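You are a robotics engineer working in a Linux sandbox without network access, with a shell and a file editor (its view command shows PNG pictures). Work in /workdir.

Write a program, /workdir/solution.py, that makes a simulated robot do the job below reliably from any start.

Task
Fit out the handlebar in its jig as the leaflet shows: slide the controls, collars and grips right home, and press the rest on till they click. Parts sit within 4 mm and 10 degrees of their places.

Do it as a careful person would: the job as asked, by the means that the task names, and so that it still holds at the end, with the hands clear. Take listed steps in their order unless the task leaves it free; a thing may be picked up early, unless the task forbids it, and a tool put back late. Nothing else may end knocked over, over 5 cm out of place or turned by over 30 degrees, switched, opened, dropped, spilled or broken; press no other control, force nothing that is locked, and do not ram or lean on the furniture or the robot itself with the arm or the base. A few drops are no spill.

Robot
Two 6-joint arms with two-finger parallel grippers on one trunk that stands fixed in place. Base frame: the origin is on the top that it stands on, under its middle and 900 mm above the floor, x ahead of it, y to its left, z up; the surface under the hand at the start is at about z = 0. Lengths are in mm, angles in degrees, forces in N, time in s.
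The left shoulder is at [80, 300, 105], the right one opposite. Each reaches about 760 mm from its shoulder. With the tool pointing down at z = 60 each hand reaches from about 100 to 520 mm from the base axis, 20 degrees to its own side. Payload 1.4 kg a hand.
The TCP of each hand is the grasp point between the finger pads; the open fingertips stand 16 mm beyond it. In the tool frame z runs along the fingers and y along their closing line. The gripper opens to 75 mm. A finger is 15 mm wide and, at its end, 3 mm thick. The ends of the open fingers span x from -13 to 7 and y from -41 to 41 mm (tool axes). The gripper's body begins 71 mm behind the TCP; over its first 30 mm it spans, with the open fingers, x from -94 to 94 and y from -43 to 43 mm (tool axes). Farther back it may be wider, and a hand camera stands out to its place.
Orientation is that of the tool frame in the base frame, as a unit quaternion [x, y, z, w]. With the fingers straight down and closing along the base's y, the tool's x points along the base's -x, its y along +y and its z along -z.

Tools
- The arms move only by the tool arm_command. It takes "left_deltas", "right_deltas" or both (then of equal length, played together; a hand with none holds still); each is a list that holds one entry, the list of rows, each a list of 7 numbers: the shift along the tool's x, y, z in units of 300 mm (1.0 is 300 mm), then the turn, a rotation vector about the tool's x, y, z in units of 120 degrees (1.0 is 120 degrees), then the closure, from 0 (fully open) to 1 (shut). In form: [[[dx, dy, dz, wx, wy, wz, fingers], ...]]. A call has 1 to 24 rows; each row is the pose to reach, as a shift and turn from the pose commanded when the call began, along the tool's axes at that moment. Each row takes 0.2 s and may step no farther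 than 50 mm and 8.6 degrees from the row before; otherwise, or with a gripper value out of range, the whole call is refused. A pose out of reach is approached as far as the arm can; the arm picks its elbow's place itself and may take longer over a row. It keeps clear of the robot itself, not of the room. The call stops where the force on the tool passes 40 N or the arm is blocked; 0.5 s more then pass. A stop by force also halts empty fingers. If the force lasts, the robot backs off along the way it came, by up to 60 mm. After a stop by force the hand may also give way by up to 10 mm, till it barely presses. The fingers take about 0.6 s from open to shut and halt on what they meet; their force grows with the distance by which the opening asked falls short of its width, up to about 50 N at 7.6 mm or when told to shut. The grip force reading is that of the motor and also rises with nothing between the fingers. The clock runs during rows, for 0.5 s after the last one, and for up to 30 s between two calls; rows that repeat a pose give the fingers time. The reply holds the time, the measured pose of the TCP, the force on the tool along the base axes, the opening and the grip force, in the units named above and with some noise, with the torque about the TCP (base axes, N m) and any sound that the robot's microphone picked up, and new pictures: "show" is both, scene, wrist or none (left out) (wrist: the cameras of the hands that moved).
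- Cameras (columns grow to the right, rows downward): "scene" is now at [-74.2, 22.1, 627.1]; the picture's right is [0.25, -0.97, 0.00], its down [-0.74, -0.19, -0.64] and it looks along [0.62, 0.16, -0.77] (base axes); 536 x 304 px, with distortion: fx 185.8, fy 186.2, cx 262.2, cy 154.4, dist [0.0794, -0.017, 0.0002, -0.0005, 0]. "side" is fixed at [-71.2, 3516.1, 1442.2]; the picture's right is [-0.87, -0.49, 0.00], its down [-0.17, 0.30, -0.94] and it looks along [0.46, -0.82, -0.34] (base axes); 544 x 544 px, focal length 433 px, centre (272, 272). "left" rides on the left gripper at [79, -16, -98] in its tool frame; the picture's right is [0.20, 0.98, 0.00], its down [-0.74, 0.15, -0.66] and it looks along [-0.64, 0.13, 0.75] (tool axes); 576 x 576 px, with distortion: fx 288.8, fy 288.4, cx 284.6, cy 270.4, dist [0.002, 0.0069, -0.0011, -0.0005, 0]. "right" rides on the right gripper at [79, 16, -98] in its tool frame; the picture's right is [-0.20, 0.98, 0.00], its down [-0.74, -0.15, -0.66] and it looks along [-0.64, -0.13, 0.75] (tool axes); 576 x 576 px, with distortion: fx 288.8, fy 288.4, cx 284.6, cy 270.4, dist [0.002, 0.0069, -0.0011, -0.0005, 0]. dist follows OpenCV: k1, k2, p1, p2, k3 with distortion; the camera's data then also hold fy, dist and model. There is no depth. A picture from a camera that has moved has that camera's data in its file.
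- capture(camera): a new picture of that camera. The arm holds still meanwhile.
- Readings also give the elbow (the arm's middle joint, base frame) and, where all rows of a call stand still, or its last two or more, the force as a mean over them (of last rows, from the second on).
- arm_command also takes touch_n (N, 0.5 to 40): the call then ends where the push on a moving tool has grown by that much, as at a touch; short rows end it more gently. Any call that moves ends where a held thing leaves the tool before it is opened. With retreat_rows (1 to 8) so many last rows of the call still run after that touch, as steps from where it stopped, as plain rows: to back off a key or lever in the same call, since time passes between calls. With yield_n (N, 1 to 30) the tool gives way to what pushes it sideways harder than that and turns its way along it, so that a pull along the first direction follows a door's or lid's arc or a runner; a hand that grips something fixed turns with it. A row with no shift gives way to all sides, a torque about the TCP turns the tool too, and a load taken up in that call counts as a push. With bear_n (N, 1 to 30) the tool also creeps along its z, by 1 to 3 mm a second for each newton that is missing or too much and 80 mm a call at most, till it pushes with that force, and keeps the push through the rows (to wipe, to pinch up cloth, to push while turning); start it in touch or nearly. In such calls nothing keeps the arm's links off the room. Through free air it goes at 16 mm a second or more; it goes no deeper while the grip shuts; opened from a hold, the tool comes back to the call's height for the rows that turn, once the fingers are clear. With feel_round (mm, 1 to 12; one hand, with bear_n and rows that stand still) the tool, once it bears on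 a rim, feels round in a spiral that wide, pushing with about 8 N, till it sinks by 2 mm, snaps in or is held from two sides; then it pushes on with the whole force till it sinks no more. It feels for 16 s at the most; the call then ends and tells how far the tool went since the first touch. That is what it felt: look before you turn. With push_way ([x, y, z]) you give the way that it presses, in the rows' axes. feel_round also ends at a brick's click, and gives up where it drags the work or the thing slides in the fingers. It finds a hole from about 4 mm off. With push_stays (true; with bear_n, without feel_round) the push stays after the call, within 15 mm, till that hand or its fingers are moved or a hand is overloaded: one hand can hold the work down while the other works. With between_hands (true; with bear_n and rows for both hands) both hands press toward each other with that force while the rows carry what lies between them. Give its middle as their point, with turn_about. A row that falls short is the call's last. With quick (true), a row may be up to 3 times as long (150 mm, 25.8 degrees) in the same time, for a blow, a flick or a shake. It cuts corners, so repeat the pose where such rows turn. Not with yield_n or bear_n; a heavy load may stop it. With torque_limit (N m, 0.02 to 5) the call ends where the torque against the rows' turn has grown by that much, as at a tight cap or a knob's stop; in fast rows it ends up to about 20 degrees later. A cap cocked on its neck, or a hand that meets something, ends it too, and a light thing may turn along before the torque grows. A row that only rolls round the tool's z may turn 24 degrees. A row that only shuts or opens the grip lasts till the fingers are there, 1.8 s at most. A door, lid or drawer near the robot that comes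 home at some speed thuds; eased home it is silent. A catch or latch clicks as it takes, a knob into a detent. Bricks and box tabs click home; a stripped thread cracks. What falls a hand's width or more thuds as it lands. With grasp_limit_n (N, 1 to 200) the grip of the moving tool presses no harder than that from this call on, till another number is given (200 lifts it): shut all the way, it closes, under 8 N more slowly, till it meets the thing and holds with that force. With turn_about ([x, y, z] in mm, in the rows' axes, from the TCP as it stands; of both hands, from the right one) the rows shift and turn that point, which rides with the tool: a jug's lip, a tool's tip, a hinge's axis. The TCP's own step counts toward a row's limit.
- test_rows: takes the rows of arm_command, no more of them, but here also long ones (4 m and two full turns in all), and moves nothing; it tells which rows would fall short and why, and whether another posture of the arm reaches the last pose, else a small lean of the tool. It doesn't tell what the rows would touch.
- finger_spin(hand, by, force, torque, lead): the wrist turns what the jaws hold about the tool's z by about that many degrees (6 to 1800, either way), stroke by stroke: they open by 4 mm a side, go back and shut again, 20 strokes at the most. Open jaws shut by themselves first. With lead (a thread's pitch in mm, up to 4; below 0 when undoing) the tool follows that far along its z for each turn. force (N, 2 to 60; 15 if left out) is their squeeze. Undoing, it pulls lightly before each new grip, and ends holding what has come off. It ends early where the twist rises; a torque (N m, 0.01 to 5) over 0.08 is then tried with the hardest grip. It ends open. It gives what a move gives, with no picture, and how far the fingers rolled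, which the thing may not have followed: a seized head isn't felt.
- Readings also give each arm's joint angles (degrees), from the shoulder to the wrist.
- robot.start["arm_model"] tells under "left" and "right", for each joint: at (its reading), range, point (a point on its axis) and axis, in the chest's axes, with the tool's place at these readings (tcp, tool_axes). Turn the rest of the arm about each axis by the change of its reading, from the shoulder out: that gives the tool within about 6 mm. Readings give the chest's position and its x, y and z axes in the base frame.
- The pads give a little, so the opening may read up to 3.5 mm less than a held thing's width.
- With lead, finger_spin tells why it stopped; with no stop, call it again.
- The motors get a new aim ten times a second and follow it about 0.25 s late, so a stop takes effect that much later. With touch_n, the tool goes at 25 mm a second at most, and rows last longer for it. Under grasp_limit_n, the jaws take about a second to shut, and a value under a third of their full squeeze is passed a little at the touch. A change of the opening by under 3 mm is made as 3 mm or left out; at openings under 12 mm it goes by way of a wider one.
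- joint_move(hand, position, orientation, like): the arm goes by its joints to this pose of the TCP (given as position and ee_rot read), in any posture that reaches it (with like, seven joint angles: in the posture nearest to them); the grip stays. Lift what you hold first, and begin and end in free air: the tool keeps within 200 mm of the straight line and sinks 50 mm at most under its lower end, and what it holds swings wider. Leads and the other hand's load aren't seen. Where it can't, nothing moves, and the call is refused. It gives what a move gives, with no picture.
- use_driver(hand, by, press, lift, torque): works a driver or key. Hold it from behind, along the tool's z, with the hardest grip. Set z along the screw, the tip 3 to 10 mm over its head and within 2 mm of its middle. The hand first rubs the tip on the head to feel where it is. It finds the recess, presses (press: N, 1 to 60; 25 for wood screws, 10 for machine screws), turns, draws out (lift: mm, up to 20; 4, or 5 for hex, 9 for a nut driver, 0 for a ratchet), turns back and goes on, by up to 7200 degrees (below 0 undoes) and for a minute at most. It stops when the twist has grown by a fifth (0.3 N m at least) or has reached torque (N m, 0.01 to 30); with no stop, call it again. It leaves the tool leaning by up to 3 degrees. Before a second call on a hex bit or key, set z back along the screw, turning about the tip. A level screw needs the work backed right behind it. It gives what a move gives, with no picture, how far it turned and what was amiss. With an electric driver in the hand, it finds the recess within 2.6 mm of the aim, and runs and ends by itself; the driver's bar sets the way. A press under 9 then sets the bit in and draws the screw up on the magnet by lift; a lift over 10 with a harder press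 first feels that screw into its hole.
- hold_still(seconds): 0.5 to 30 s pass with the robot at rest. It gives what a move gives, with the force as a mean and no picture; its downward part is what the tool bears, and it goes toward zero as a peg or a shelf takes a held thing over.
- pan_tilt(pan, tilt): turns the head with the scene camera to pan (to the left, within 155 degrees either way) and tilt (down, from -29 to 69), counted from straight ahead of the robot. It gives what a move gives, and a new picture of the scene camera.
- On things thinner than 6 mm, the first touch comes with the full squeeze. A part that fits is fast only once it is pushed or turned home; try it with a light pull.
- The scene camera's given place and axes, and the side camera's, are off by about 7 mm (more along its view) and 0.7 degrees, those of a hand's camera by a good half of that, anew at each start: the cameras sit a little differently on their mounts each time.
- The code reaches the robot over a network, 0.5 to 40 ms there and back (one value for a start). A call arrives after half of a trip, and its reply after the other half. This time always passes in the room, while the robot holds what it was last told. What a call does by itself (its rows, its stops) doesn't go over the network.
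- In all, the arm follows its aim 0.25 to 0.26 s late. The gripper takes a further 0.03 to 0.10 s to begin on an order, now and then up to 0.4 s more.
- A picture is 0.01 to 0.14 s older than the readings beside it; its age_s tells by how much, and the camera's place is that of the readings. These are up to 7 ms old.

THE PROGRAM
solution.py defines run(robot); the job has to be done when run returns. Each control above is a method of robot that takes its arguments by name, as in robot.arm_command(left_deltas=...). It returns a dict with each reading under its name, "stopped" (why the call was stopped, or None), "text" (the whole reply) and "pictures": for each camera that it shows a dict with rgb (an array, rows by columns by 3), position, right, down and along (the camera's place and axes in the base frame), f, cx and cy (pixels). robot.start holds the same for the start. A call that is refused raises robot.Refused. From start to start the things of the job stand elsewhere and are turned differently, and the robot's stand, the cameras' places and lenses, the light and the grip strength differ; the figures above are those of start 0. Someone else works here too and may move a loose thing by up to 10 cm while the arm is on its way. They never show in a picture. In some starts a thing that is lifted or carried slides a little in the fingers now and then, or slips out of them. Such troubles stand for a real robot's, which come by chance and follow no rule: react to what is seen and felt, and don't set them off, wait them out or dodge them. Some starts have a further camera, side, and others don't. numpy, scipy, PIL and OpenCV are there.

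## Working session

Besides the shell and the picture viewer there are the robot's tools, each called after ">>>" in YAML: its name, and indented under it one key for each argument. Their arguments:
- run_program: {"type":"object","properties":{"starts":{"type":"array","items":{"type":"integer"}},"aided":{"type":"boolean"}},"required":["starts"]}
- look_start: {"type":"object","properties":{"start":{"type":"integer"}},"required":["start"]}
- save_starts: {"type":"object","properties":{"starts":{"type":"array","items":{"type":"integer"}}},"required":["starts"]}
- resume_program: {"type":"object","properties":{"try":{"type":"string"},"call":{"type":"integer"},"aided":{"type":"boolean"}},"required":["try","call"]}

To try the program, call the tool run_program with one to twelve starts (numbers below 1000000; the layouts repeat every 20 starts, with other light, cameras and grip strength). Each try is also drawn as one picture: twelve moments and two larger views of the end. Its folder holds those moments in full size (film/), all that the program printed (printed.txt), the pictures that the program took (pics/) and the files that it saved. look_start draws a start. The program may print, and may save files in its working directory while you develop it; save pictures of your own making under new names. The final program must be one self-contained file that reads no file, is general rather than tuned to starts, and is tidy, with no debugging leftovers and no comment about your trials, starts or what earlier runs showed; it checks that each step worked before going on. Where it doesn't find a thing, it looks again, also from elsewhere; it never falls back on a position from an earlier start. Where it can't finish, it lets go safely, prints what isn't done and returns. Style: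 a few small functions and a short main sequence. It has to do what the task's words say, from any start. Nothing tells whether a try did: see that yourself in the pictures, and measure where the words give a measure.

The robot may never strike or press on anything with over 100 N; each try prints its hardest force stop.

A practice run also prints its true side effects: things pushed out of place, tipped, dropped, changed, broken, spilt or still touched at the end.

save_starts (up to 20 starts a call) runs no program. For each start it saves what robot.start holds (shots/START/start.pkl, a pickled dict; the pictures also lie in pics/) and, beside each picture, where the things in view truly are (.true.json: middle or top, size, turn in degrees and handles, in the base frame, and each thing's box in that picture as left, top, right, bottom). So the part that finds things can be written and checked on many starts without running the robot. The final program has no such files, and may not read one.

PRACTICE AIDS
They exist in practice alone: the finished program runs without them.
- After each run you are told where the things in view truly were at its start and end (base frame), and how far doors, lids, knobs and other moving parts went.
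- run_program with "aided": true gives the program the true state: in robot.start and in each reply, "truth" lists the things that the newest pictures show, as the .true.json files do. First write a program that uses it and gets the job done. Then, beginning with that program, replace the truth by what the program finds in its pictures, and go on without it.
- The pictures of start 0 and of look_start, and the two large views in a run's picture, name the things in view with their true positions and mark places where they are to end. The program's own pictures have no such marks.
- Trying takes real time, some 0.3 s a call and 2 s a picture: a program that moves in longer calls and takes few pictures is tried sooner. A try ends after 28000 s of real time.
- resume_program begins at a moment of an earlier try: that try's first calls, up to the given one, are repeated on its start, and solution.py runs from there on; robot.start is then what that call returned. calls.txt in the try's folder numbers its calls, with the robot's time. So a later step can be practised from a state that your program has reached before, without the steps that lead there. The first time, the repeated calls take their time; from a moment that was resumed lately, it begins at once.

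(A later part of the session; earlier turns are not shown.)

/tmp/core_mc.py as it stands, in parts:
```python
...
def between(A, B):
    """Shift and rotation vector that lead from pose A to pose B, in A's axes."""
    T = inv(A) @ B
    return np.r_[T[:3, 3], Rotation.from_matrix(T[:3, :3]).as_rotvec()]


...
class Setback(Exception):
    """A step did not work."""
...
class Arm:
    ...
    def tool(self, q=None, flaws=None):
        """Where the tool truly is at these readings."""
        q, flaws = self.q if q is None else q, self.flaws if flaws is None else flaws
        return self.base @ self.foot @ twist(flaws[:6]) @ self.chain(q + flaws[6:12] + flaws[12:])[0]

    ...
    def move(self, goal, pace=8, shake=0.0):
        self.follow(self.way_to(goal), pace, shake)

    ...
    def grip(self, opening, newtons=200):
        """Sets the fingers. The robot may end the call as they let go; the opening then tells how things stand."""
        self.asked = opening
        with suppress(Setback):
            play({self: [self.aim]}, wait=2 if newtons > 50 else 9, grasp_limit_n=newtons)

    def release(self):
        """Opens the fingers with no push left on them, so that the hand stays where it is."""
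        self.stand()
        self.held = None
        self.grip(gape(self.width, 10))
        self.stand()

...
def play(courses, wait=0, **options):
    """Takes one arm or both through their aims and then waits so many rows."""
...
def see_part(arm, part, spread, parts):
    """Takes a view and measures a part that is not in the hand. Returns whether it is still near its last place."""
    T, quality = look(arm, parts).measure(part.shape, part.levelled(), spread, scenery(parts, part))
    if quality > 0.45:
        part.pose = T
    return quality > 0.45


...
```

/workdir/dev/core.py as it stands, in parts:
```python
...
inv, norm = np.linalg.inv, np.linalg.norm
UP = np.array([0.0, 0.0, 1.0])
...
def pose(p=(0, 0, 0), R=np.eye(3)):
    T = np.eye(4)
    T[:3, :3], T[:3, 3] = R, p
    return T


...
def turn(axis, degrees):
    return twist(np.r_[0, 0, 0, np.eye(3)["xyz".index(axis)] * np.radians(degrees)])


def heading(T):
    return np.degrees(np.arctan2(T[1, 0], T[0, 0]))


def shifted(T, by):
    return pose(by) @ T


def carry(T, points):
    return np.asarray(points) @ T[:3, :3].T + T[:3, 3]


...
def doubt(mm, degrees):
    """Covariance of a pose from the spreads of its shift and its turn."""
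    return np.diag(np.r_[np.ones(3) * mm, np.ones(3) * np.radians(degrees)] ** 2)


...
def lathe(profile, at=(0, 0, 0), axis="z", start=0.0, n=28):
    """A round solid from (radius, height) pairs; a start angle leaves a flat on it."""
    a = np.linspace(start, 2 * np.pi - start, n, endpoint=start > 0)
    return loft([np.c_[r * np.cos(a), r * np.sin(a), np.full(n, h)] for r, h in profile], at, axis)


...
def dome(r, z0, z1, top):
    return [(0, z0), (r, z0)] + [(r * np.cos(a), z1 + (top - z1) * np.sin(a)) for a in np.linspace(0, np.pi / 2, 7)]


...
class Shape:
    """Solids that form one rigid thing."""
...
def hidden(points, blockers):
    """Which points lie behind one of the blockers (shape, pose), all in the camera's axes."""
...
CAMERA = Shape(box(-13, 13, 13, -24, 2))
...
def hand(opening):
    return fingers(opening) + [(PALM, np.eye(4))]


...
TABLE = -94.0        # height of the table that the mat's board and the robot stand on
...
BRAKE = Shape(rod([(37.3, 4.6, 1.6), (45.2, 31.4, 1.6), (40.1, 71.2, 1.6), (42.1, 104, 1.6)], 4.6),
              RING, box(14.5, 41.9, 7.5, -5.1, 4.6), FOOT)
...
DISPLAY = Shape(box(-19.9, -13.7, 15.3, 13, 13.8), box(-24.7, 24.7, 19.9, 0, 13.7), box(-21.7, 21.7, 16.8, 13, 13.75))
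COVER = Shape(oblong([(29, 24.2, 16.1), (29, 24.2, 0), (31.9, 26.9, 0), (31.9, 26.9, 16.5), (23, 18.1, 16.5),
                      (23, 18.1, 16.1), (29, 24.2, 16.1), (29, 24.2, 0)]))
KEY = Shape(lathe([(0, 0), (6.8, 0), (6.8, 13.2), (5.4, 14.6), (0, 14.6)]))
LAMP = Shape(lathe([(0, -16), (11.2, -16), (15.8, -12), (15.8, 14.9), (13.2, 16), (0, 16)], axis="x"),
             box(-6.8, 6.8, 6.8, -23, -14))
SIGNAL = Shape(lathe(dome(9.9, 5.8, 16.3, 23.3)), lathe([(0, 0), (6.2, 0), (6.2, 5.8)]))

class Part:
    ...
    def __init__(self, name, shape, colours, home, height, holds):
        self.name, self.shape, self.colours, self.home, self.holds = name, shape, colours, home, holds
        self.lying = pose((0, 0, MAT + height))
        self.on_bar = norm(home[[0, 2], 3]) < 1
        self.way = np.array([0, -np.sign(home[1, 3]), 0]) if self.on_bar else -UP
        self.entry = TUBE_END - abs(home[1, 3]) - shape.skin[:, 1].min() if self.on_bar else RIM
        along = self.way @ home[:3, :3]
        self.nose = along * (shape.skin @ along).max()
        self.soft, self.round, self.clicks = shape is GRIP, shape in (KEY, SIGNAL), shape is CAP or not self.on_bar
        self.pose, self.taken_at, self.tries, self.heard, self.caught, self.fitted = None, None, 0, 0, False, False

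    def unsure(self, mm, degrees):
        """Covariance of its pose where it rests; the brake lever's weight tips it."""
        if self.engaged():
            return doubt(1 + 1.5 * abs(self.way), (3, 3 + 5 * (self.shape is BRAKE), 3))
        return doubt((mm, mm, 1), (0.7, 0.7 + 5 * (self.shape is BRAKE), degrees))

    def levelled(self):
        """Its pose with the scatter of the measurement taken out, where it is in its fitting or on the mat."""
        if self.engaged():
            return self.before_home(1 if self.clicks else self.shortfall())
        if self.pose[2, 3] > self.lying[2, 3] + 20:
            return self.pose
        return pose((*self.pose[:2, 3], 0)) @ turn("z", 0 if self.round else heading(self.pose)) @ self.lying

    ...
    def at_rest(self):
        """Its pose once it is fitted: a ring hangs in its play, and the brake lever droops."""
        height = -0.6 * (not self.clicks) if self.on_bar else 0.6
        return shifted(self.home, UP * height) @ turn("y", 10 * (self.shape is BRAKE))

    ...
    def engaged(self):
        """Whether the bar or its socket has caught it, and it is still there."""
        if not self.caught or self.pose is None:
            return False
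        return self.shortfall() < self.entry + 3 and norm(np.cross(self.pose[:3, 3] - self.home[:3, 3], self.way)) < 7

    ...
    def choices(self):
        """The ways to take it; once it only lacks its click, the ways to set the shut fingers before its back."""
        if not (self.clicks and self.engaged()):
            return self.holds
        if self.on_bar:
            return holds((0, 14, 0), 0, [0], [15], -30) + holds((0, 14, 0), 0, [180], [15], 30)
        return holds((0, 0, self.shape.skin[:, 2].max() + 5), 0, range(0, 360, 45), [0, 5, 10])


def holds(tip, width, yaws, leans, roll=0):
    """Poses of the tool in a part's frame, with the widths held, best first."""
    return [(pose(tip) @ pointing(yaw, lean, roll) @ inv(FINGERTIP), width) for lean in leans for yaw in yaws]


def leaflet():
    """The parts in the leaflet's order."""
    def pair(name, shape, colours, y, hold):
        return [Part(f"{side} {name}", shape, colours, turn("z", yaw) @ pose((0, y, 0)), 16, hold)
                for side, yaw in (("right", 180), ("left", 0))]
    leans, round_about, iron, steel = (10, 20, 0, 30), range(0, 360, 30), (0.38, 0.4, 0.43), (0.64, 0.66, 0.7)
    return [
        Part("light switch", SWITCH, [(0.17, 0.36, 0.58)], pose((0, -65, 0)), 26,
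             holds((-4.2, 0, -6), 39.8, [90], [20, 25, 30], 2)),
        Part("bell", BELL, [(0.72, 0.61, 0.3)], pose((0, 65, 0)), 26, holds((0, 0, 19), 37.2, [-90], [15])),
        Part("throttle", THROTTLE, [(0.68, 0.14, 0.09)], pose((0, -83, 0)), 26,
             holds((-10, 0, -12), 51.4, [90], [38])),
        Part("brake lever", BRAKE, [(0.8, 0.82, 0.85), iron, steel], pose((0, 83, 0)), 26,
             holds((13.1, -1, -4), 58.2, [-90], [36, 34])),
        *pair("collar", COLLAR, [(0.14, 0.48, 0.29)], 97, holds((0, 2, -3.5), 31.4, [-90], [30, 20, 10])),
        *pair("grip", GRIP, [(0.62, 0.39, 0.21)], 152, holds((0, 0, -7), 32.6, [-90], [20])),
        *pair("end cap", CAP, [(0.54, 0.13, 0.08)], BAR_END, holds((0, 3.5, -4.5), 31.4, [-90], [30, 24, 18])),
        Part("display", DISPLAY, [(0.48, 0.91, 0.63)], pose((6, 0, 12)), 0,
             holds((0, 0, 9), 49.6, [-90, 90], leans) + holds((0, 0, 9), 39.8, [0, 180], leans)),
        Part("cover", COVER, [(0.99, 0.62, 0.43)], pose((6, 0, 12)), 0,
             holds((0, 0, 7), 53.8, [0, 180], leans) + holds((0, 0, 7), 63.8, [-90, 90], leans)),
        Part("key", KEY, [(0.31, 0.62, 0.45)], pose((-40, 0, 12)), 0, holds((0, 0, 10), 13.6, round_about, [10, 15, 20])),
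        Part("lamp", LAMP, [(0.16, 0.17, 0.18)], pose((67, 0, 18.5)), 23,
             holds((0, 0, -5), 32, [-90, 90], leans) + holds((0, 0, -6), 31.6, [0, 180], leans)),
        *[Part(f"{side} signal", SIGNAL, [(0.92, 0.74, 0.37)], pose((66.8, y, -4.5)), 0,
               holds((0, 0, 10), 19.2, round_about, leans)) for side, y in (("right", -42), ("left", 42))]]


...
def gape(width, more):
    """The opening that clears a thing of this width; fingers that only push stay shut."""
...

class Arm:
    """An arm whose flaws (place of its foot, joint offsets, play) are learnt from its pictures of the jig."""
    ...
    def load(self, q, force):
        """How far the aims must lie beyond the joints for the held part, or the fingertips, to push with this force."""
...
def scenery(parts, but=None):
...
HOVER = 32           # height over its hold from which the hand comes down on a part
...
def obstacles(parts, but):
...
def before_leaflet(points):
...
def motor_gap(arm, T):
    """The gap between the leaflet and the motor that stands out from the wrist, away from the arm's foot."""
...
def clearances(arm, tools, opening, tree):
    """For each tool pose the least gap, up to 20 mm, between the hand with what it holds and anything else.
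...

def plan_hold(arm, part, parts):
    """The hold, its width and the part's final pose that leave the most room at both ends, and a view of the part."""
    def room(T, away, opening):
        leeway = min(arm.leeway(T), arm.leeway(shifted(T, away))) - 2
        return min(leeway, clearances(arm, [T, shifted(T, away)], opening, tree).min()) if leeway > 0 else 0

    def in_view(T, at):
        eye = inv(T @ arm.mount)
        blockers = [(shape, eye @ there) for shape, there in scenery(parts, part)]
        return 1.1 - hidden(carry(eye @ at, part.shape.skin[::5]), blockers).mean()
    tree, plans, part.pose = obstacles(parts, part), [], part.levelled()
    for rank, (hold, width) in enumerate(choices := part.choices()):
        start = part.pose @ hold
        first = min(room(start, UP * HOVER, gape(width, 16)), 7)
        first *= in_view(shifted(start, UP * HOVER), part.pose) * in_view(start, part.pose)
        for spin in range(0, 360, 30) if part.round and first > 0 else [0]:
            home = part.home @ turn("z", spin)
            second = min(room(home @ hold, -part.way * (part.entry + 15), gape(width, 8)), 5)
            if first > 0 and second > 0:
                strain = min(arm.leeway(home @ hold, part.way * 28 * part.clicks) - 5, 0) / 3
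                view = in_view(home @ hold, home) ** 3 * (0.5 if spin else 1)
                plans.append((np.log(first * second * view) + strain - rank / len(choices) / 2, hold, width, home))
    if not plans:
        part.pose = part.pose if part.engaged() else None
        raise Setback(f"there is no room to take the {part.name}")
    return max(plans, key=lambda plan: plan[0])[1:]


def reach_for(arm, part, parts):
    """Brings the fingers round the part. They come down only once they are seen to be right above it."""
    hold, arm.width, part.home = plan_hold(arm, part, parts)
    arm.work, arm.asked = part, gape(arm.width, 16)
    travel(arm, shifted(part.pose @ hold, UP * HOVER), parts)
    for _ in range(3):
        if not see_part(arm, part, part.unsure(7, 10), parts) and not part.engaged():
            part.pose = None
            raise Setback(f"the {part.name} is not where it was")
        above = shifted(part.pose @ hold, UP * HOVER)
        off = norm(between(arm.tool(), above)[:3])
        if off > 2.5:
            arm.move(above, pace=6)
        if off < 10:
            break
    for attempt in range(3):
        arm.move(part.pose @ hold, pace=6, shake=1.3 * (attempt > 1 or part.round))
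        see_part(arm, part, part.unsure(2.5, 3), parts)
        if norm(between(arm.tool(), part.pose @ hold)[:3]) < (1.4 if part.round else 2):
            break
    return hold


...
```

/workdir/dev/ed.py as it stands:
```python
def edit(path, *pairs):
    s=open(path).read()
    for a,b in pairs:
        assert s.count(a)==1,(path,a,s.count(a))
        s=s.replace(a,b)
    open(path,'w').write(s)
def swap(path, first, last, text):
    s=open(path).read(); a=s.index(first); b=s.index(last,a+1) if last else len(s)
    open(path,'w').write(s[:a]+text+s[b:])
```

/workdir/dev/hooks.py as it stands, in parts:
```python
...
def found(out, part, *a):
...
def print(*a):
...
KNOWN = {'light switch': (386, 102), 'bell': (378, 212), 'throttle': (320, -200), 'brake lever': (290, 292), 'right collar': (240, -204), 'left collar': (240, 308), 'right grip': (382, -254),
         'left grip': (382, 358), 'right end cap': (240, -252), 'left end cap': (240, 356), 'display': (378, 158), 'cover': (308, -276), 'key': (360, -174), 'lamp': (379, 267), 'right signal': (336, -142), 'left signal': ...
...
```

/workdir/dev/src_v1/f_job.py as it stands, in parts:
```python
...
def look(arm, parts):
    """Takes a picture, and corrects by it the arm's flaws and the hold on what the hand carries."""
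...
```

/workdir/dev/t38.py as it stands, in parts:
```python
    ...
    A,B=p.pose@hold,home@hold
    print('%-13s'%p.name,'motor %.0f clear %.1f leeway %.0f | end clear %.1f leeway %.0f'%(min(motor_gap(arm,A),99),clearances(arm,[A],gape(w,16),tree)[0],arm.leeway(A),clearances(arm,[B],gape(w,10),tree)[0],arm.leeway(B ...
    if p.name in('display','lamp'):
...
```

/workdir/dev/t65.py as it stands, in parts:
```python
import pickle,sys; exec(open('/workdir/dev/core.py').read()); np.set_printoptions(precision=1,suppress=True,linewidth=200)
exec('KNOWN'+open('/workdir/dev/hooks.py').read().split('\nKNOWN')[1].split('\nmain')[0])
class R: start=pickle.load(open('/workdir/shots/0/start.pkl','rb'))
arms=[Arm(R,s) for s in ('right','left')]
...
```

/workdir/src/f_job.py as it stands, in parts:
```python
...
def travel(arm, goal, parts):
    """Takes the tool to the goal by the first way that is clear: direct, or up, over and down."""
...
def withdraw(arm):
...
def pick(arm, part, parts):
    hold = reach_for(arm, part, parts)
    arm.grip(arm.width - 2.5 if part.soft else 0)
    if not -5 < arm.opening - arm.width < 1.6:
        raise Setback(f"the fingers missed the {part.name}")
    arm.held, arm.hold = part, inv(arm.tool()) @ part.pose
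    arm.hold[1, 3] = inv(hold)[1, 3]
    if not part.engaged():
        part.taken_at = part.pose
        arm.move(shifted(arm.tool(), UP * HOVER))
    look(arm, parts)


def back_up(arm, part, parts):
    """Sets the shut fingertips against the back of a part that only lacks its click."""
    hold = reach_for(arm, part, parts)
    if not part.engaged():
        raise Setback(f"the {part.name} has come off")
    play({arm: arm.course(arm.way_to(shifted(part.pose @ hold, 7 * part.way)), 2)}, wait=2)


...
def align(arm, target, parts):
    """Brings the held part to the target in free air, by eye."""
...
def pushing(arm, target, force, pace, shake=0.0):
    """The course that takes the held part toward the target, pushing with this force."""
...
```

```bash
cd /workdir; cp -r src dev/src_v5; cat > /tmp/e1.py <<'EOF'
exec(open('/workdir/dev/ed.py').read())
B='/workdir/src/b_things.py'
edit(B,
('KEY = Shape(lathe([(0, 0), (6.8, 0), (6.8, 13.2), (5.4, 14.6), (0, 14.6)]))','KEY = Shape(lathe([(0, 0), (6.95, 0), (6.95, 13.35), (5.4, 14), (0, 14)]))'),
('SIGNAL = Shape(lathe(dome(9.9, 5.8, 16.3, 23.3)), lathe([(0, 0), (6.2, 0), (6.2, 5.8)]))','SIGNAL = Shape(lathe(dome(10.1, 6.1, 16, 22.7)), lathe([(0, 0.5), (5.6, 0.5), (5.6, 6.1)]))'),
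('''        self.pose, self.taken_at, self.tries, self.heard, self.caught, self.fitted = None, None, 0, 0, False, False

    def unsure(self, mm, degrees):
        """Covariance of its pose where it rests; the brake lever's weight tips it."""
        if self.engaged():
            return doubt(1 + 1.5 * abs(self.way), (3, 3 + 5 * (self.shape is BRAKE), 3))
        return doubt((mm, mm, 1), (0.7, 0.7 + 5 * (self.shape is BRAKE), degrees))
''','''        self.cradled, self.spins = shape not in (DISPLAY, COVER, KEY), np.array([1, 1, 0.01 if self.round else 1])
        self.pose, self.found_at, self.taken_at, self.caught, self.fitted = None, None, None, False, False
        self.tries, self.presses, self.heard, self.shunned = 0, 0, 0, []

    def unsure(self, mm, degrees):
        """Covariance of its pose where it rests. The brake lever's weight tips it; a round part shows no spin."""
        if self.engaged():
            return doubt(1 + 1.5 * abs(self.way), self.spins * (3, 3 + 5 * (self.shape is BRAKE), 3))
        return doubt((mm, mm, 1), self.spins * (0.7, 0.7 + 5 * (self.shape is BRAKE), degrees))
'''),
('range(0, 360, 45), [0, 5, 10])','range(0, 360, 30), [0, 5, 10, 15, 20])'),
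('''    leans, round_about, iron, steel = (10, 20, 0, 30), range(0, 360, 30), (0.38, 0.4, 0.43), (0.64, 0.66, 0.7)''',
 '''    leans, round_about, iron, steel = (10, 20, 0, 30, -10, 40), range(-120, 121, 15), (0.38, 0.4, 0.43), (0.64, 0.66, 0.7)'''),
('holds((0, 0, 10), 13.6, round_about, [10, 15, 20])','holds((0, 0, 10), 13.6, round_about, [10, 15, 20, 25])'),
('holds((0, 0, 10), 19.2, round_about, leans))','holds((0, 0, 10), 19.2, round_about, [10, 15, 20, 25, 30]))'),
)
F='/workdir/src/f_job.py'
swap(F,'def plan_hold','def reach_for','''def plan_hold(arm, part, parts):
    """Merit, hold, width and goal of the way to take the part that leaves most room at both ends, and a view of it.

    The goal is its home, or else, for a part that was moved into a corner, the place where it was found.
    """
    def room(T, away, opening, enough):
        leeway = min(arm.leeway(T), arm.leeway(shifted(T, away))) - 2
        if leeway <= 0:
            return 0
        return np.clip(min(leeway, clearances(arm, [T, shifted(T, away)], opening, tree).min() - 1.5), 0.05, enough) / enough

    def in_view(T, at):
        eye = inv(T @ arm.mount)
        blockers = [(shape, eye @ there) for shape, there in scenery(parts, part)]
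        return 1.1 - hidden(carry(eye @ at, part.shape.skin[::5]), blockers).mean()
    tree, plans, lying = obstacles(parts, part), [(0, None, 0, None)], part.levelled()
    moved = not (part.cradled or part.caught) and norm(lying[:3, 3] - part.found_at[:3, 3]) > 10
    for rank, (hold, width) in enumerate(choices := part.choices()):
        start, end = lying @ hold, part.home @ hold
        merit = room(start, UP * HOVER, gape(width, 16), 6) * np.exp(-rank / len(choices) / 2)
        if merit:
            merit *= in_view(shifted(start, UP * HOVER), lying) * in_view(start, lying) * 0.1 ** part.shunned.count((arm, rank))
            strain = np.exp(min(arm.leeway(end, part.way * 28 * part.clicks) - 5, 0) / 3)
            fitting = room(end, -part.way * (part.entry + 15), gape(width, 8), 4) * in_view(end, part.home) ** 3 * strain
            plans.append((merit * fitting, rank, width, part.home))
            if moved:
                plans.append((merit * room(part.found_at @ hold, UP * HOVER, gape(width, 16), 6) / 5, rank, width, part.found_at))
    return max(plans, key=lambda plan: plan[0])


''')
EOF
python /tmp/e1.py; cat > dev/t59.py <<'EOF'
# Monte Carlo: a part is moved by up to 100 mm when its turn comes; can the planner take it?  usage: t59.py n parts...
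import pickle,sys,time; exec(open('/workdir/dev/core.py').read()); np.set_printoptions(precision=1,suppress=True,linewidth=200)
exec('KNOWN'+open('/workdir/dev/hooks.py').read().split('\nKNOWN')[1].split('\nmain')[0])
class R: start=pickle.load(open('/workdir/shots/0/start.pkl','rb'))
arms=[Arm(R,s) for s in ('right','left')]; rng=np.random.default_rng(1)
for a in arms: a.base=pose((-250,-70,TABLE))
for name in sys.argv[2:]:
    res=[]
    while len(res)<int(sys.argv[1]):
        parts=leaflet(); k=[p.name for p in parts].index(name); part=parts[k]
        for i,p in enumerate(parts): p.found_at=p.pose=p.at_rest() if i<k else pose(np.r_[np.subtract(KNOWN[p.name],(250,70)),0],p.home[:3,:3])@p.lying
        a,r=rng.uniform(0,7),rng.uniform(15,100)*(len(res)>0); part.pose=shifted(part.pose,(r*np.cos(a),r*np.sin(a),0))
        pts=carry(part.pose,part.shape.skin); tree=obstacles(parts,part)
        if tree.query(pts)[0].min()<8 or pts[:,0].max()>170 or (abs(pts[:,1]).min()<45 and pts[:,0].min()<45): continue
        out=[]; T=part.pose; t0=time.time()
        for arm in arms:
            m,rank,w,goal=plan_hold(arm,part,parts)
            if m:
                hold=part.holds[rank][0]; out.append('%s %.2f %s %.0f/%.0f c%.0f'%(arm.side[0],m,'home' if goal is part.home else 'RELAY',(heading(T@hold@turn('y',180))),np.degrees(np.arcsin(-hold[2,0])),clearances(arm,[T@hold],gape(w,16),tree)[0]))
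            else: out.append('-')
        res.append(0); print(name,(T[:2,3]+(250,70)).round(),out,round(time.time()-t0,1),flush=True)
EOF
./mk.sh full; export OMP_NUM_THREADS=1 OPENBLAS_NUM_THREADS=1; (python dev/t59.py 40 display > /tmp/mc2.txt &); python dev/t59.py 1 cover key lamp "right signal" "left signal"; python dev/t59.py 15 key; sleep 20; cat /tmp/mc2.txt
```

```text
cover [ 308. -276.] ['r 0.61 home 0/20 c7', 'l 0.01 home -90/40 c5'] 0.7
key [ 360. -174.] ['r 0.52 home 15/25 c8', 'l 0.01 home -75/25 c9'] 1.9
lamp [379. 267.] ['-', 'l 0.54 home -90/20 c13'] 0.7
right signal [ 336. -142.] ['r 1.41 home 90/10 c10', 'l 1.03 home 0/25 c9'] 2.3
left signal [ 388. -142.] ['r 0.06 home 75/25 c4', 'l 0.95 home -75/30 c7'] 2.3
key [ 360. -174.] ['r 0.52 home 15/25 c8', 'l 0.01 home -75/25 c9'] 2.0
key [411. -93.] ['r 0.01 home 0/20 c-21', 'l 0.01 home 0/20 c-21'] 2.6
key [ 404. -197.] ['r 0.01 home 0/20 c-14', '-'] 2.4
key [ 347. -185.] ['r 0.77 home 0/25 c8', 'l 0.16 RELAY -90/25 c9'] 2.4
key [ 392. -225.] ['r 0.77 home 0/25 c8', '-'] 2.3
key [ 305. -113.] ['r 0.03 home 0/15 c8', 'l 0.08 home 0/15 c8'] 3.3
key [ 380. -207.] ['r 0.87 home 0/20 c10', '-'] 2.4
key [ 265. -199.] ['r 0.19 RELAY -45/15 c7', 'l 0.01 home -60/20 c6'] 2.4
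key [ 329. -197.] ['r 0.87 home 0/20 c10', 'l 0.16 RELAY -90/25 c9'] 2.4
key [402. -86.] ['r 0.01 home 0/20 c-12', 'l 0.01 home 0/20 c-12'] 2.7
key [ 338. -185.] ['r 0.87 home 0/20 c9', 'l 0.16 RELAY -90/25 c9'] 2.5
key [ 332. -250.] ['r 0.87 home 0/20 c10', '-'] 2.5
key [ 322. -259.] ['r 0.87 home 0/20 c10', '-'] 2.4
key [ 340. -175.] ['r 0.34 home 15/25 c5', 'l 0.10 RELAY -90/25 c9'] 2.4
key [ 341. -259.] ['r 0.87 home 0/20 c10', '-'] 2.4
display [378. 158.] ['r 0.01 home 90/30 c-2', 'l 0.13 home -90/20 c2'] 0.6
display [349. 200.] ['r 0.00 home 90/30 c-3', 'l 0.01 home -90/10 c0'] 0.9
display [365. 147.] ['r 0.01 home 90/20 c-3', 'l 0.01 home -90/10 c0'] 0.8
display [323. 219.] ['r 0.00 home 90/30 c-3', 'l 0.21 home 0/0 c9'] 0.8
display [350. 204.] ['r 0.01 home 90/30 c-3', 'l 0.01 home -90/10 c0'] 0.8
display [383. 195.] ['r 0.00 home 90/40 c-5', 'l 0.01 home -90/10 c-2'] 0.8
display [347. 135.] ['r 0.01 home 90/20 c-2', 'l 0.01 home -90/10 c-2'] 0.7
display [356. 147.] ['r 0.01 home 90/20 c-2', 'l 0.01 home -90/10 c0'] 0.8
display [350.  82.] ['r 0.01 home 90/20 c-3', 'l 0.01 home -90/10 c-2'] 0.8
display [340.  73.] ['r 0.01 home 90/20 c-3', 'l 0.01 home -90/10 c-2'] 0.8
display [358. 157.] ['r 0.01 home 90/30 c-3', 'l 0.01 home -90/10 c0'] 0.7
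display [359.  73.] ['r 0.01 home 90/20 c-1', 'l 0.01 home -90/10 c0'] 0.8
display [358. 127.] ['r 0.01 home 90/20 c-1', 'l 0.01 home -90/10 c0'] 0.9
display [384.  76.] ['r 0.01 home 90/20 c-2', 'l 0.01 home -90/10 c-1'] 0.7
display [383. 179.] ['r 0.01 home 90/30 c-3', 'l 0.01 home -90/10 c-1'] 0.9
display [373. 173.] ['r 0.01 home 90/30 c0', 'l 1.08 home -90/20 c8'] 0.8
display [363.  83.] ['r 0.01 home 90/20 c-3', 'l 0.01 home -90/10 c-1'] 0.8
display [369. 144.] ['r 0.01 home 90/20 c-3', 'l 0.05 home -90/40 c4'] 0.8
display [378.  65.] ['r 0.01 home 90/20 c-2', 'l 0.01 home -90/10 c-1'] 0.8
display [375. 122.] ['r 0.01 home 90/20 c-1', 'l 0.01 home -90/10 c1'] 0.8
display [342. 179.] ['r 0.00 home 90/30 c-3', 'l 0.01 home -90/10 c0'] 0.8
display [382. 128.] ['r 0.01 home 90/20 c-2', 'l 0.01 home -90/10 c0'] 0.8
display [364. 164.] ['r 0.01 home 90/30 c-2', 'l 0.02 RELAY 90/10 c8'] 0.8
display [365. 207.] ['r 0.00 home 90/40 c5', 'l 1.35 home -90/10 c7'] 0.8
display [310. 193.] ['r 0.00 home 0/40 c-3', 'l 0.03 home 0/0 c7'] 0.8
display [371. 107.] ['r 0.01 home 90/20 c-3', 'l 0.01 home -90/10 c0'] 0.8
display [353. 138.] ['r 0.01 home 90/20 c-3', 'l 0.01 home -90/10 c-2'] 0.8
display [373. 179.] ['r 0.25 home 90/30 c4', 'l 1.03 home -90/20 c7'] 0.8
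display [382. 132.] ['r 0.01 home 90/20 c-1', 'l 0.01 home -90/10 c-0'] 0.8
display [334. 183.] ['r 0.00 home 0/40 c-2', 'l 0.01 home -90/10 c-0'] 0.8
display [375. 104.] ['r 0.01 home 90/20 c-2', 'l 0.01 home -90/10 c-0'] 0.8
display [329.  87.] ['r 0.01 home 90/30 c-2', 'l 0.01 home -90/10 c-3'] 0.9
display [395. 115.] ['r 0.01 home 90/20 c-13', 'l 0.01 home -90/10 c-12'] 0.7
display [332. 158.] ['r 0.00 home 0/40 c-3', 'l 0.01 home -90/10 c-2'] 0.9
display [361. 196.] ['r 0.01 home 90/30 c-3', 'l 0.54 home -90/10 c4'] 0.9
display [341. 210.] ['r 0.00 home 90/30 c-2', 'l 0.05 home 0/10 c7'] 0.9
display [331.  78.] ['r 0.01 home 90/20 c-3', 'l 0.01 home -90/10 c-3'] 0.9
display [385. 101.] ['r 0.01 home 90/20 c-3', 'l 0.01 home -90/10 c-2'] 0.8
display [380. 184.] ['r 0.01 home 90/30 c0', 'l 0.01 home -90/10 c2'] 0.8
display [354. 144.] ['r 0.01 home 90/20 c-2', 'l 0.01 home -90/10 c-1'] 0.8
```

```bash
cd /workdir; cat dev/t49.py; for r in 010 012 014 019; do python dev/t49.py $r 2>&1 | sed 's/[0-9]*:grip\[[^]]*\] y[-0-9]* t90 *|*//g' | cut -c1-260; done
```

```text
# jumps of resting parts between consecutive truths (someone moved them)
import pickle,glob,sys,numpy as np
S={'bell':[(374,212,42)],'brake':[(309,340,33)],'switch':[(381,102,35)],'throttle':[(310,-200,33)],'collar':[(240,308,28),(240,-204,28)],'grip':[(382,358,28),(382,-254,28)],'cap':[(240,356,28),(240,-252,28)],'display':[(378,158,19)],'cover':[(308,-276,21)],'key':[(360,-174,20)],'lamp':[(379,267,32)],'signal':[(336,-142,24),(388,-142,24)]}
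for d in sorted(sum([glob.glob(f'/workdir/runs/{a}*/rec.pkl') for a in sys.argv[1:]],[])):
    rec=pickle.load(open(d,'rb'))['rec']; seen={}
    for i,(n,k,r) in enumerate(rec):
        for t in r.get('truth') or []:
            key=[s for s in S if s in t['name']]
            if not key: continue
            key=key[-1] if 'cover' not in t['name'] else 'cover'
            c=np.array(t['centre']); p=min(S[key],key=lambda p:np.linalg.norm(c-p)); 
            if abs(c[2]-p[2])<8 and np.linalg.norm(c-p)>12 and (key,p) not in seen: seen[key,p]=f'{i+1}:{key}{c.astype(int)} y{t["yaw"]:.0f} t{t["tilt"]}'
    print(d.split('/')[3],len(rec),' | '.join(list(seen.values())[:4]),len(seen))
010_start0 32  2
010_start1 514  2
010_start2 575   352:lamp[350  81  29] y88 t90 3
010_start3 565  2
012_start20 266   263:signal[217 234  22] y85 t90 3
012_start21 165   33:cover[ 326 -251   21] y-89 t0 3
012_start22 175  2
012_start23 226  2
012_start24 164  2
012_start25 240   237:signal[410 167  22] y172 t90 3
012_start26 93  2
012_start27 172  2
012_start28 235   221:signal[295 -10  24] y56 t146 3
012_start29 225   222:signal[338 152  24] y55 t180 3
012_start30 187   126:lamp[391 265  32] y-90 t45 | 184:signal[370 292  22] y74 t90 4
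012_start31 85  2
014_start32 428  2
014_start33 468  2
014_start34 840  2
014_start35 841  2
014_start36 110  2
014_start37 479  2
014_start38 325  2
014_start39 588  2
014_start40 1053  2
014_start41 281  2
014_start42 514  2
014_start43 283  2
019_start52 436  2
019_start53 463  2
019_start54 454  2
019_start55 469  2
019_start56 677  2
019_start57 740   46:display[365 158  19] y-91 t0 3
019_start58 510  2
019_start59 457   170:key[ 375 -170   20] y-68 t0 3
019_start60 450  2
019_start61 452   47:display[392 163  19] y-90 t0 3
019_start62 499  2
019_start63 458  2
```

```bash
cd /workdir; cat > /tmp/e2.py <<'EOF'
exec(open('/workdir/dev/ed.py').read())
B='/workdir/src/b_things.py'
edit(B,('''        self.pose, self.found_at, self.taken_at,''','''        self.slack = 16 if self.on_bar else 12
        self.pose, self.found_at, self.taken_at,'''))
F='/workdir/src/f_job.py'
swap(F,'def plan_hold','def back_up','''def plan_hold(arm, part, parts):
    """Merit, number and goal of the hold that leaves the most room at both ends, and a view of the part.

    The goal is its home or else, for a part that was moved into a corner, the place where it was found.
    """
    def room(T, away, opening, enough):
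        gap = min(arm.leeway(T), arm.leeway(shifted(T, away))) - 2
        if gap > 0:
            gap = min(gap, clearances(arm, [T, shifted(T, away)], opening, tree).min())
        return np.clip(gap / enough, 0, 1) ** 2

    def in_view(T, at):
        eye = inv(T @ arm.mount)
        blockers = [(shape, eye @ there) for shape, there in scenery(parts, part)]
        return 1.1 - hidden(carry(eye @ at, part.shape.skin[::5]), blockers).mean()
    tree, plans, lying = obstacles(parts, part), [(0, 0, None)], part.levelled()
    moved = not (part.cradled or part.caught) and norm(lying[:3, 3] - part.found_at[:3, 3]) > 10
    for rank, (hold, width) in enumerate(choices := part.choices()):
        start, end, opening = lying @ hold, part.home @ hold, gape(width, part.slack)
        merit = room(start, UP * HOVER, opening, 7) * np.exp(-rank / len(choices) / 2 - 2 * part.shunned.count((arm, rank)))
        if merit:
            merit *= in_view(shifted(start, UP * HOVER), lying) * in_view(start, lying)
            fitting = room(end, -part.way * (part.entry + 15), gape(width, 8), 5) * in_view(end, part.home) ** 3
            strain = min(arm.leeway(end, part.way * 28 * part.clicks) - 5, 0) / 3
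            plans.append((merit * fitting * np.exp(strain), rank, part.home))
            if moved:
                plans.append((merit * room(part.found_at @ hold, UP * HOVER, opening, 7) / 5, rank, part.found_at))
    return max(plans, key=lambda plan: plan[0])


def reach_for(arm, part, parts):
    """Brings the fingers round the part; they come down once they are seen to be above it. Returns hold and goal."""
    merit, rank, goal = plan_hold(arm, part, parts)
    if not merit:
        part.pose = part.pose if part.engaged() else None
        raise Setback(f"there is no room to take the {part.name}")
    hold, arm.width = part.choices()[rank]
    arm.work, arm.asked, part.pose = part, gape(arm.width, part.slack), part.levelled()
    planned = part.pose
    travel(arm, shifted(part.pose @ hold, UP * HOVER), parts)
    for _ in range(3):
        if not see_part(arm, part, part.unsure(7, 10), parts) and not part.engaged():
            part.pose = None
            raise Setback(f"the {part.name} is not where it was")
        if not part.cradled and norm(between(planned, part.pose)[:3]) > 10:
            raise Setback(f"the {part.name} has been moved")
        above = shifted(part.pose @ hold, UP * HOVER)
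        off = norm(between(arm.tool(), above)[:3])
        if off > 2.5:
            arm.move(above, pace=6)
        if off < 10:
            break
    part.shunned.append((arm, rank))
    for attempt in range(3):
        arm.move(part.pose @ hold, pace=6, shake=1.3 * (attempt > 1 or part.round))
        see_part(arm, part, part.unsure(2.5, 3), parts)
        off = norm(between(arm.tool(), part.pose @ hold)[:3])
        if off < (1.4 if part.round else 2):
            break
    if off > 5:
        raise Setback(f"the hand does not get to the {part.name}")
    part.shunned.pop()
    return hold, goal


def pick(arm, part, parts):
    hold, goal = reach_for(arm, part, parts)
    arm.grip(arm.width - 2.5 if part.soft else 0)
    if not -5 < arm.opening - arm.width < 1.6:
        raise Setback(f"the fingers missed the {part.name}")
    arm.held, arm.hold = part, inv(arm.tool()) @ part.pose
    arm.hold[1, 3] = inv(hold)[1, 3]
    if not part.engaged():
        part.taken_at = part.levelled()
        arm.move(shifted(arm.tool(), UP * HOVER))
    look(arm, parts)
    if goal is not part.home:
        lay_down(arm, goal, parts)
        raise Setback(f"the {part.name} needs another hold")


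def lay_down(arm, place, parts):
    part = arm.held
    travel(arm, shifted(place, UP * HOVER) @ inv(arm.hold), parts)
    align(arm, shifted(place, UP * 15), parts)
    play(pushing(arm, place, -UP, 4), wait=2)
    arm.release()
    part.pose = place
    withdraw(arm)


''')
edit(F,('''    hold = reach_for(arm, part, parts)
    if not part.engaged():
        raise Setback(f"the {part.name} has come off")''','''    hold, _ = reach_for(arm, part, parts)
    if not part.engaged():
        raise Setback(f"the {part.name} has come off")'''))
EOF
python /tmp/e2.py; sed -i 's/m,rank,w,goal=plan_hold(arm,part,parts)/m,rank,goal=plan_hold(arm,part,parts)/; s/hold=part.holds\[rank\]\[0\]/hold,w=part.holds[rank]/; s/gape(w,16)/gape(w,part.slack)/' dev/t59.py;  ./mk.sh full; export OMP_NUM_THREADS=1 OPENBLAS_NUM_THREADS=1; (python dev/t59.py 40 display > /tmp/mc2.txt &); python dev/t59.py 1 cover key lamp "right signal" "left signal"; sleep 25; cat /tmp/mc2.txt | cut -c8-; python dev/t53.py 017 switch bell throttle brake collar grip cap | cut -c1-200 | tail -40
```

```text
cover [ 308. -276.] ['r 0.66 home 0/20 c7', 'l 0.02 home -90/40 c5'] 0.8
key [ 360. -174.] ['r 0.57 home 15/25 c9', 'l 0.02 home -75/25 c9'] 1.9
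lamp [379. 267.] ['-', 'l 0.52 home -90/20 c15'] 0.6
right signal [ 336. -142.] ['r 1.34 home 75/10 c10', 'l 1.03 home 0/25 c9'] 2.3
left signal [ 388. -142.] ['r 0.05 home 75/25 c4', 'l 0.96 home -75/30 c7'] 1.6
 [378. 158.] ['-', 'l 0.12 home -90/20 c2'] 0.5
 [349. 200.] ['-', 'l 0.01 home 0/10 c2'] 0.6
 [365. 147.] ['-', 'l 0.10 home -90/30 c3'] 0.6
 [323. 219.] ['-', 'l 0.10 home 0/0 c9'] 0.6
 [350. 204.] ['-', 'l 0.01 home 0/30 c3'] 0.7
 [383. 195.] ['-', '-'] 0.5
 [347. 135.] ['-', 'l 0.00 RELAY 90/0 c0'] 0.5
 [356. 147.] ['-', 'l 0.00 home -90/10 c0'] 0.5
 [350.  82.] ['-', '-'] 0.4
 [340.  73.] ['-', 'l 0.00 home 0/0 c1'] 0.4
 [358. 157.] ['-', 'l 0.01 home -90/10 c0'] 0.5
 [359.  73.] ['-', 'l 0.00 home -90/10 c0'] 0.5
 [358. 127.] ['-', 'l 0.00 home -90/10 c0'] 0.5
 [384.  76.] ['-', 'l 0.00 home -90/10 c0'] 0.4
 [383. 179.] ['-', '-'] 0.5
 [373. 173.] ['r 0.00 home 90/30 c0', 'l 1.20 home -90/20 c8'] 0.7
 [363.  83.] ['-', 'l 0.00 home -90/0 c0'] 0.4
 [369. 144.] ['-', 'l 0.04 home -90/30 c2'] 0.6
 [378.  65.] ['r 0.00 home 90/10 c0', 'l 0.00 home -90/0 c0'] 0.4
 [375. 122.] ['-', 'l 0.02 home -90/20 c1'] 0.5
 [342. 179.] ['-', 'l 0.01 home -90/10 c1'] 0.5
 [382. 128.] ['-', 'l 0.02 home -90/20 c1'] 0.5
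 [364. 164.] ['-', 'l 0.26 home -90/20 c3'] 0.6
 [365. 207.] ['-', 'l 1.39 home -90/10 c9'] 0.8
 [310. 193.] ['-', 'l 0.01 home 0/0 c7'] 0.5
 [371. 107.] ['-', 'l 0.00 home -90/30 c1'] 0.6
 [353. 138.] ['-', 'l 0.00 RELAY 90/0 c1'] 0.5
 [373. 179.] ['r 0.19 home 90/30 c4', 'l 1.20 home -90/20 c7'] 0.8
 [382. 132.] ['-', 'l 0.00 home -90/10 c0'] 0.6
 [334. 183.] ['-', 'l 0.01 home 0/10 c3'] 0.6
 [375. 104.] ['-', 'l 0.00 home -90/0 c0'] 0.5
 [329.  87.] ['-', 'l 0.00 home 0/0 c0'] 0.5
 [395. 115.] ['-', '-'] 0.4
 [332. 158.] ['-', 'l 0.00 RELAY 90/10 c0'] 0.6
 [361. 196.] ['-', 'l 0.84 home -90/10 c5'] 0.8
 [341. 210.] ['-', 'l 0.06 home 0/10 c7'] 0.7
 [331.  78.] ['-', 'l 0.00 home 0/0 c0'] 0.5
 [385. 101.] ['-', 'l 0.00 home -90/0 c0'] 0.4
 [380. 184.] ['r 0.07 home 90/30 c2', 'l 0.06 home -90/10 c2'] 0.6
 [354. 144.] ['-', 'l 0.00 home -90/10 c0'] 0.5
   34 15|sj 0.1 -0.5 -0.9|s -0.3 -2.9 -0.1|hj 0.3 -1.9 -1.0|hj-0.0 -1.5 -1.5
   39 15|sj 0.2  0.5 -0.1|s -0.2 -1.6  0.7|hj-0.8 -0.6  0.5|hj-1.0 -1.0  0.0
   40 15|sj 0.1  0.7 -0.4|s  0.4 -0.6  0.4|hj-1.1 -0.9 -0.5|hj-0.5 -1.0 -1.6
   44 15|sj 0.4  0.4 -0.1|s -0.7 -0.3 -0.0|s -1.1 -2.0 -0.3|hj-0.4 -0.8 -0.1|hj-0.1 -1.2 -0.4
   45 15|sj 0.5  1.1 -0.3|s  0.1  0.8  0.3|hj-0.1  0.8 -0.3|hj-0.1 -0.8 -0.6
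   46 15|sj 0.3  0.7 -0.4|s  0.3 -0.2 -0.6|hj-0.5 -1.1 -0.9|hj-0.3 -0.4 -0.3
   47 15|sj 0.5 -0.5 -0.9|s  0.5 -1.5  0.1|hj 0.1 -1.1 -0.8|hj 0.3 -1.8 -1.8
   48 15|sj-0.1  0.1 -0.3|s -0.8 -0.4  0.3|s -1.2 -1.7  0.4|s -1.6 -1.8  0.1|hj-1.1 -0.9 -1.2|hj-1.4 -2.4 -2.2
   49 15|sj-0.6  0.2 -0.1|s -0.1 -1.7  0.0|s -0.6 -2.8 -0.3|s -0.4 -2.2 -0.3|sj-0.9  0.0 -0.2|s -0.0 -1.1  0.2|hj-1.9 -1.2 -0.6|hj-0.2 -1.1 -0.4
   50 15|sj 0.4  0.1 -0.6|s  0.7 -0.1 -0.5|hj-0.4 -1.0 -0.9|hj-0.6 -1.4 -1.1
   51 15|sj 0.2  0.2 -0.2|s  0.2 -0.2  0.0|s -0.8 -1.0 -0.3|hj-0.3 -1.1  0.1|hj-0.6 -1.0 -0.5
throttle
   32 38|s  2.0 -1.8  1.0|s  2.2 -2.2  1.3|s  3.0 -1.9  1.3|h  1.6 -1.0  1.5|hj 0.2 -0.1  0.3
   34 38|s  2.9 -0.1  1.3|s  2.9 -0.4  2.0|h  2.5  0.2  2.0|hj-0.4 -0.0 -0.3
   39 38|s  2.0 -3.4  0.9|s  2.9 -3.9  0.5|s  2.1 -2.5  0.1|h  0.5 -1.8  0.4|hj-2.0 -0.9  0.5
   40 38|s  1.7 -0.1 -0.4|s  1.4  1.0  0.4|h  0.7  0.7 -0.4|hj-2.0 -0.2 -0.0
   44 38|s  1.3 -0.6 -0.2|s  1.4  0.7 -0.4|h  0.1  0.7 -1.7|hj-1.4  0.4 -0.7
   45 38|s  0.8 -0.9  0.2|s  0.7 -1.3  0.3|h  0.6 -0.3  0.1|hj-0.3 -0.8  0.4
   46 38|s  2.1 -1.2  0.4|s  1.9 -1.3  0.4|h  1.4 -0.4  0.7|hj 0.0  0.0  0.1
   47 38|s  1.0 -3.1  0.3|s  1.4 -3.1  0.5|h -0.1 -2.5 -0.2|hj-1.8 -0.7  0.4
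   48 38|s  1.5  0.9 -0.1|s  1.0  2.5  0.4|h  0.8  2.3 -0.5|hj-0.0  1.2 -0.7
   49 38|s  2.5  0.5 -0.9|s  3.8  1.7 -0.1|h  2.4  2.8 -0.9|hj-0.2  1.5 -0.9
   50 38|s  4.1  1.8 -0.4|s  5.0  3.4 -0.2|h  3.8  3.0 -0.6|hj 0.4  1.8 -1.3
   51 38|s  1.3 -0.6  1.6|s  2.5 -0.6  2.1|s  1.6 -0.3  0.9|h  1.5  1.9  0.8|hj-0.9  0.8 -0.1
brake
   32 36
   34 34
   39 34
   40 34
   44 34
   45 36
   46 34
   47 36
   48 34
   49 34
   50 34
   51 36
collar
grip
cap
```

```bash
cd /workdir; cat > dev/t68.py <<'EOF'
import pickle,sys; exec(open('/workdir/dev/core.py').read()); np.set_printoptions(precision=0,suppress=True,linewidth=200)
exec('KNOWN'+open('/workdir/dev/hooks.py').read().split('\nKNOWN')[1].split('\nmain')[0])
class R: start=pickle.load(open('/workdir/shots/0/start.pkl','rb'))
arm=Arm(R,'left'); arm.base=pose((-250,-70,TABLE))
parts=leaflet()
for i,p in enumerate(parts): p.pose=p.at_rest() if i<10 else pose(np.r_[np.subtract(KNOWN[p.name],(250,70)),0],p.home[:3,:3])@p.lying
part=parts[10]; tree=obstacles(parts,part)
for lean in (10,15,20,25,30,35):
  for dy in (0,5):
    hold,w=holds((0,dy,9),49.6,[-90],[lean])[0]; o=[]
    for h in (0,16,32):
        T=shifted(part.pose@hold,UP*h)
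        P=np.concatenate([carry(A,s.skin) for s,A in hand(gape(w,12))+[(CAMERA,arm.mount)]]); W=carry(T,P); d,i=tree.query(W); k=(d-3*(P[:,2]<-60)).argmin()
        o.append('%.1f tool%s at%s'%(d[k],P[k],tree.data[i[k]]+(250,70,94)))
    print(lean,dy,'motor %.0f'%motor_gap(arm,part.pose@hold),'leaf %.0f'%before_leaflet(carry(part.pose@hold,P)).min(),' | '.join(o))
EOF
python dev/t68.py; grep -h "PLAN display" runs/017_*/log.txt | cut -c1-90 | head -14; python dev/t53.py 017 display | cut -c1-200
```

```text
10 0 motor 5 leaf 6 0.4 tool[-59. -54. -47.] at[324. 110.  93.] | 1.2 tool[-44. -45. -27.] at[332. 122.  86.] | 8.6 tool[-38. -43. -21.] at[331. 124.  89.]
10 5 motor 5 leaf 6 0.3 tool[-59. -54. -47.] at[324. 115.  93.] | 2.0 tool[-45. -46. -29.] at[331. 124.  89.] | 11.2 tool[-38. -43. -21.] at[331. 124.  89.]
15 0 motor 5 leaf 6 0.5 tool[-58. -52. -43.] at[326. 116.  93.] | 3.4 tool[-44. -45. -27.] at[331. 124.  89.] | 12.3 tool[-38. -43. -21.] at[331. 124.  89.]
15 5 motor 4 leaf 6 0.4 tool[-55. -50. -39.] at[328. 124.  88.] | 7.4 tool[-45. -46. -29.] at[331. 124.  89.] | 15.6 tool[-38. -43. -21.] at[331. 124.  89.]
20 0 motor 3 leaf 6 2.3 tool[-53. -47. -37.] at[331. 124.  89.] | 8.4 tool[-44. -45. -27.] at[331. 124.  89.] | 15.9 tool[-32. -40. -14.] at[331. 124.  89.]
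20 5 motor 3 leaf 6 6.8 tool[-55. -50. -39.] at[328. 124.  88.] | 12.9 tool[-45. -46. -29.] at[331. 124.  89.] | 20.0 tool[-38. -43. -21.] at[331. 124.  89.]
25 0 motor 2 leaf 5 8.7 tool[-53. -47. -37.] at[331. 124.  89.] | 13.7 tool[-44. -45. -27.] at[331. 124.  89.] | 19.5 tool[-32. -40. -14.] at[331. 124.  89.]
25 5 motor 2 leaf 5 13.5 tool[-55. -50. -39.] at[328. 124.  88.] | 18.3 tool[-44. -45. -27.] at[331. 124.  89.] | 24.1 tool[-32. -40. -14.] at[331. 124.  88.]
30 0 motor 1 leaf 4 15.1 tool[-51. -49. -35.] at[328. 124.  88.] | 19.0 tool[-40. -43. -23.] at[331. 124.  88.] | 23.2 tool[-32. -40. -14.] at[331. 124.  89.]
30 5 motor 0 leaf 4 20.1 tool[-11. -60. -61.] at[299. 187.  89.] | 24.3 tool[  6. -60. -61.] at[297. 204.  89.] | 27.8 tool[-32. -40. -14.] at[331. 124.  89.]
35 0 motor -1 leaf 3 18.2 tool[ 96. -13. -89.] at[367. 281.  42.] | 22.7 tool[  6. -60. -61.] at[297. 204.  89.] | 27.0 tool[-32. -40. -14.] at[331. 124.  89.]
35 5 motor -1 leaf 3 20.4 tool[-11. -60. -61.] at[298. 196.  89.] | 23.4 tool[  6. -60. -61.] at[296. 207.  89.] | 31.8 tool[  6. -60. -61.] at[295. 210.  91.]
[361] PLAN display left t 722.1 lean 20 yaw [-90, -90] 49.6
[390] PLAN display left t 783.1 lean 20 yaw [-90, -90] 49.6
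[415] PLAN display left t 778.5 lean 20 yaw [-91, -90] 49.6
[334] PLAN display left t 647.0 lean 30 yaw [-90, -90] 49.6
[315] PLAN display left t 619.1 lean 20 yaw [-91, -90] 49.6
[338] PLAN display left t 675.1 lean 20 yaw [-91, -90] 49.6
[312] PLAN display left t 621.7 lean 20 yaw [-91, -90] 49.6
[354] PLAN display left t 700.7 lean 20 yaw [-90, -90] 49.6
[364] PLAN display left t 720.6 lean 20 yaw [-90, -90] 49.6
[373] PLAN display left t 735.3 lean 10 yaw [-89, -90] 49.6
[389] PLAN display left t 759.6 lean 10 yaw [-89, -90] 49.6
[394] PLAN display left t 767.8 lean 10 yaw [-89, -90] 49.6
[366] PLAN display left t 712.5 lean 20 yaw [-90, -90] 49.6
[383] PLAN display left t 769.7 lean 30 yaw [-89, -90] 49.6
display
   32 20|s -0.2 -0.2  0.9|s -0.4  0.2  1.3|s  0.5  1.5  1.4|s  0.7  1.5  1.7|h -0.3  0.8  0.6|hj 0.2  0.3  0.6
   34 20|s -1.0  0.6  0.3|s -0.3  1.6  0.8|s -0.2  1.7  0.5|s -0.3  1.5  0.6|h -1.1  0.8 -0.7|hj-2.9  0.8 -0.2
   39 20|s  0.6  0.7  0.8|s -0.2  0.6  0.6|s  0.8  2.0  0.7|s  0.3  2.0  0.5|h -0.2 -0.4 -1.1|hj 0.1 -1.4 -1.2
   40 30|s  0.6  0.7  0.7|s  1.3  0.0  1.0|s  1.7  1.7  0.6|s  1.3  2.3 -0.1|h  0.7  1.3 -0.5|hj 0.5  0.4 -0.2
   44 20|s -1.1 -0.4  0.5|s -1.0 -0.6  1.1|s -0.5  1.4  0.8|s -0.6  1.8  0.4|h -0.8  1.0  0.8|hj-0.2  0.6 -0.9
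   45 20|s  0.2 -0.2  0.6|s  0.9  1.0  0.6|s  1.5  1.5  0.8|s  1.3  1.1  0.7|h  0.0  0.2 -0.0|hj-0.2  0.5 -0.4
   46 20|sj-0.7  1.6  0.2|sj 0.8  1.6  0.6|sj 0.5  1.3  0.2|sj 0.6  1.3  0.1|sj 0.7  1.1  0.0
   48 20|s -0.7  0.1  0.6|s -1.2 -0.5  1.2|s -0.9  0.8  1.1|s -0.2  1.4  1.1|h -1.4 -0.5  0.8|hj-0.4 -0.2 -1.0
   49 30|s  0.2 -0.4  0.6|s  1.1  1.3  0.5|s  1.0  1.9  0.7|s  0.7  2.3  0.4|h  0.7  2.1  0.3|hj-0.2  1.5 -0.1
   51 20|s  1.2  1.8  0.3|s  0.4  0.5  1.4|s  1.2  1.0  1.5|s  0.5  1.4  0.7|h -0.2  1.5  0.3|hj-1.7  0.3 -0.0
```

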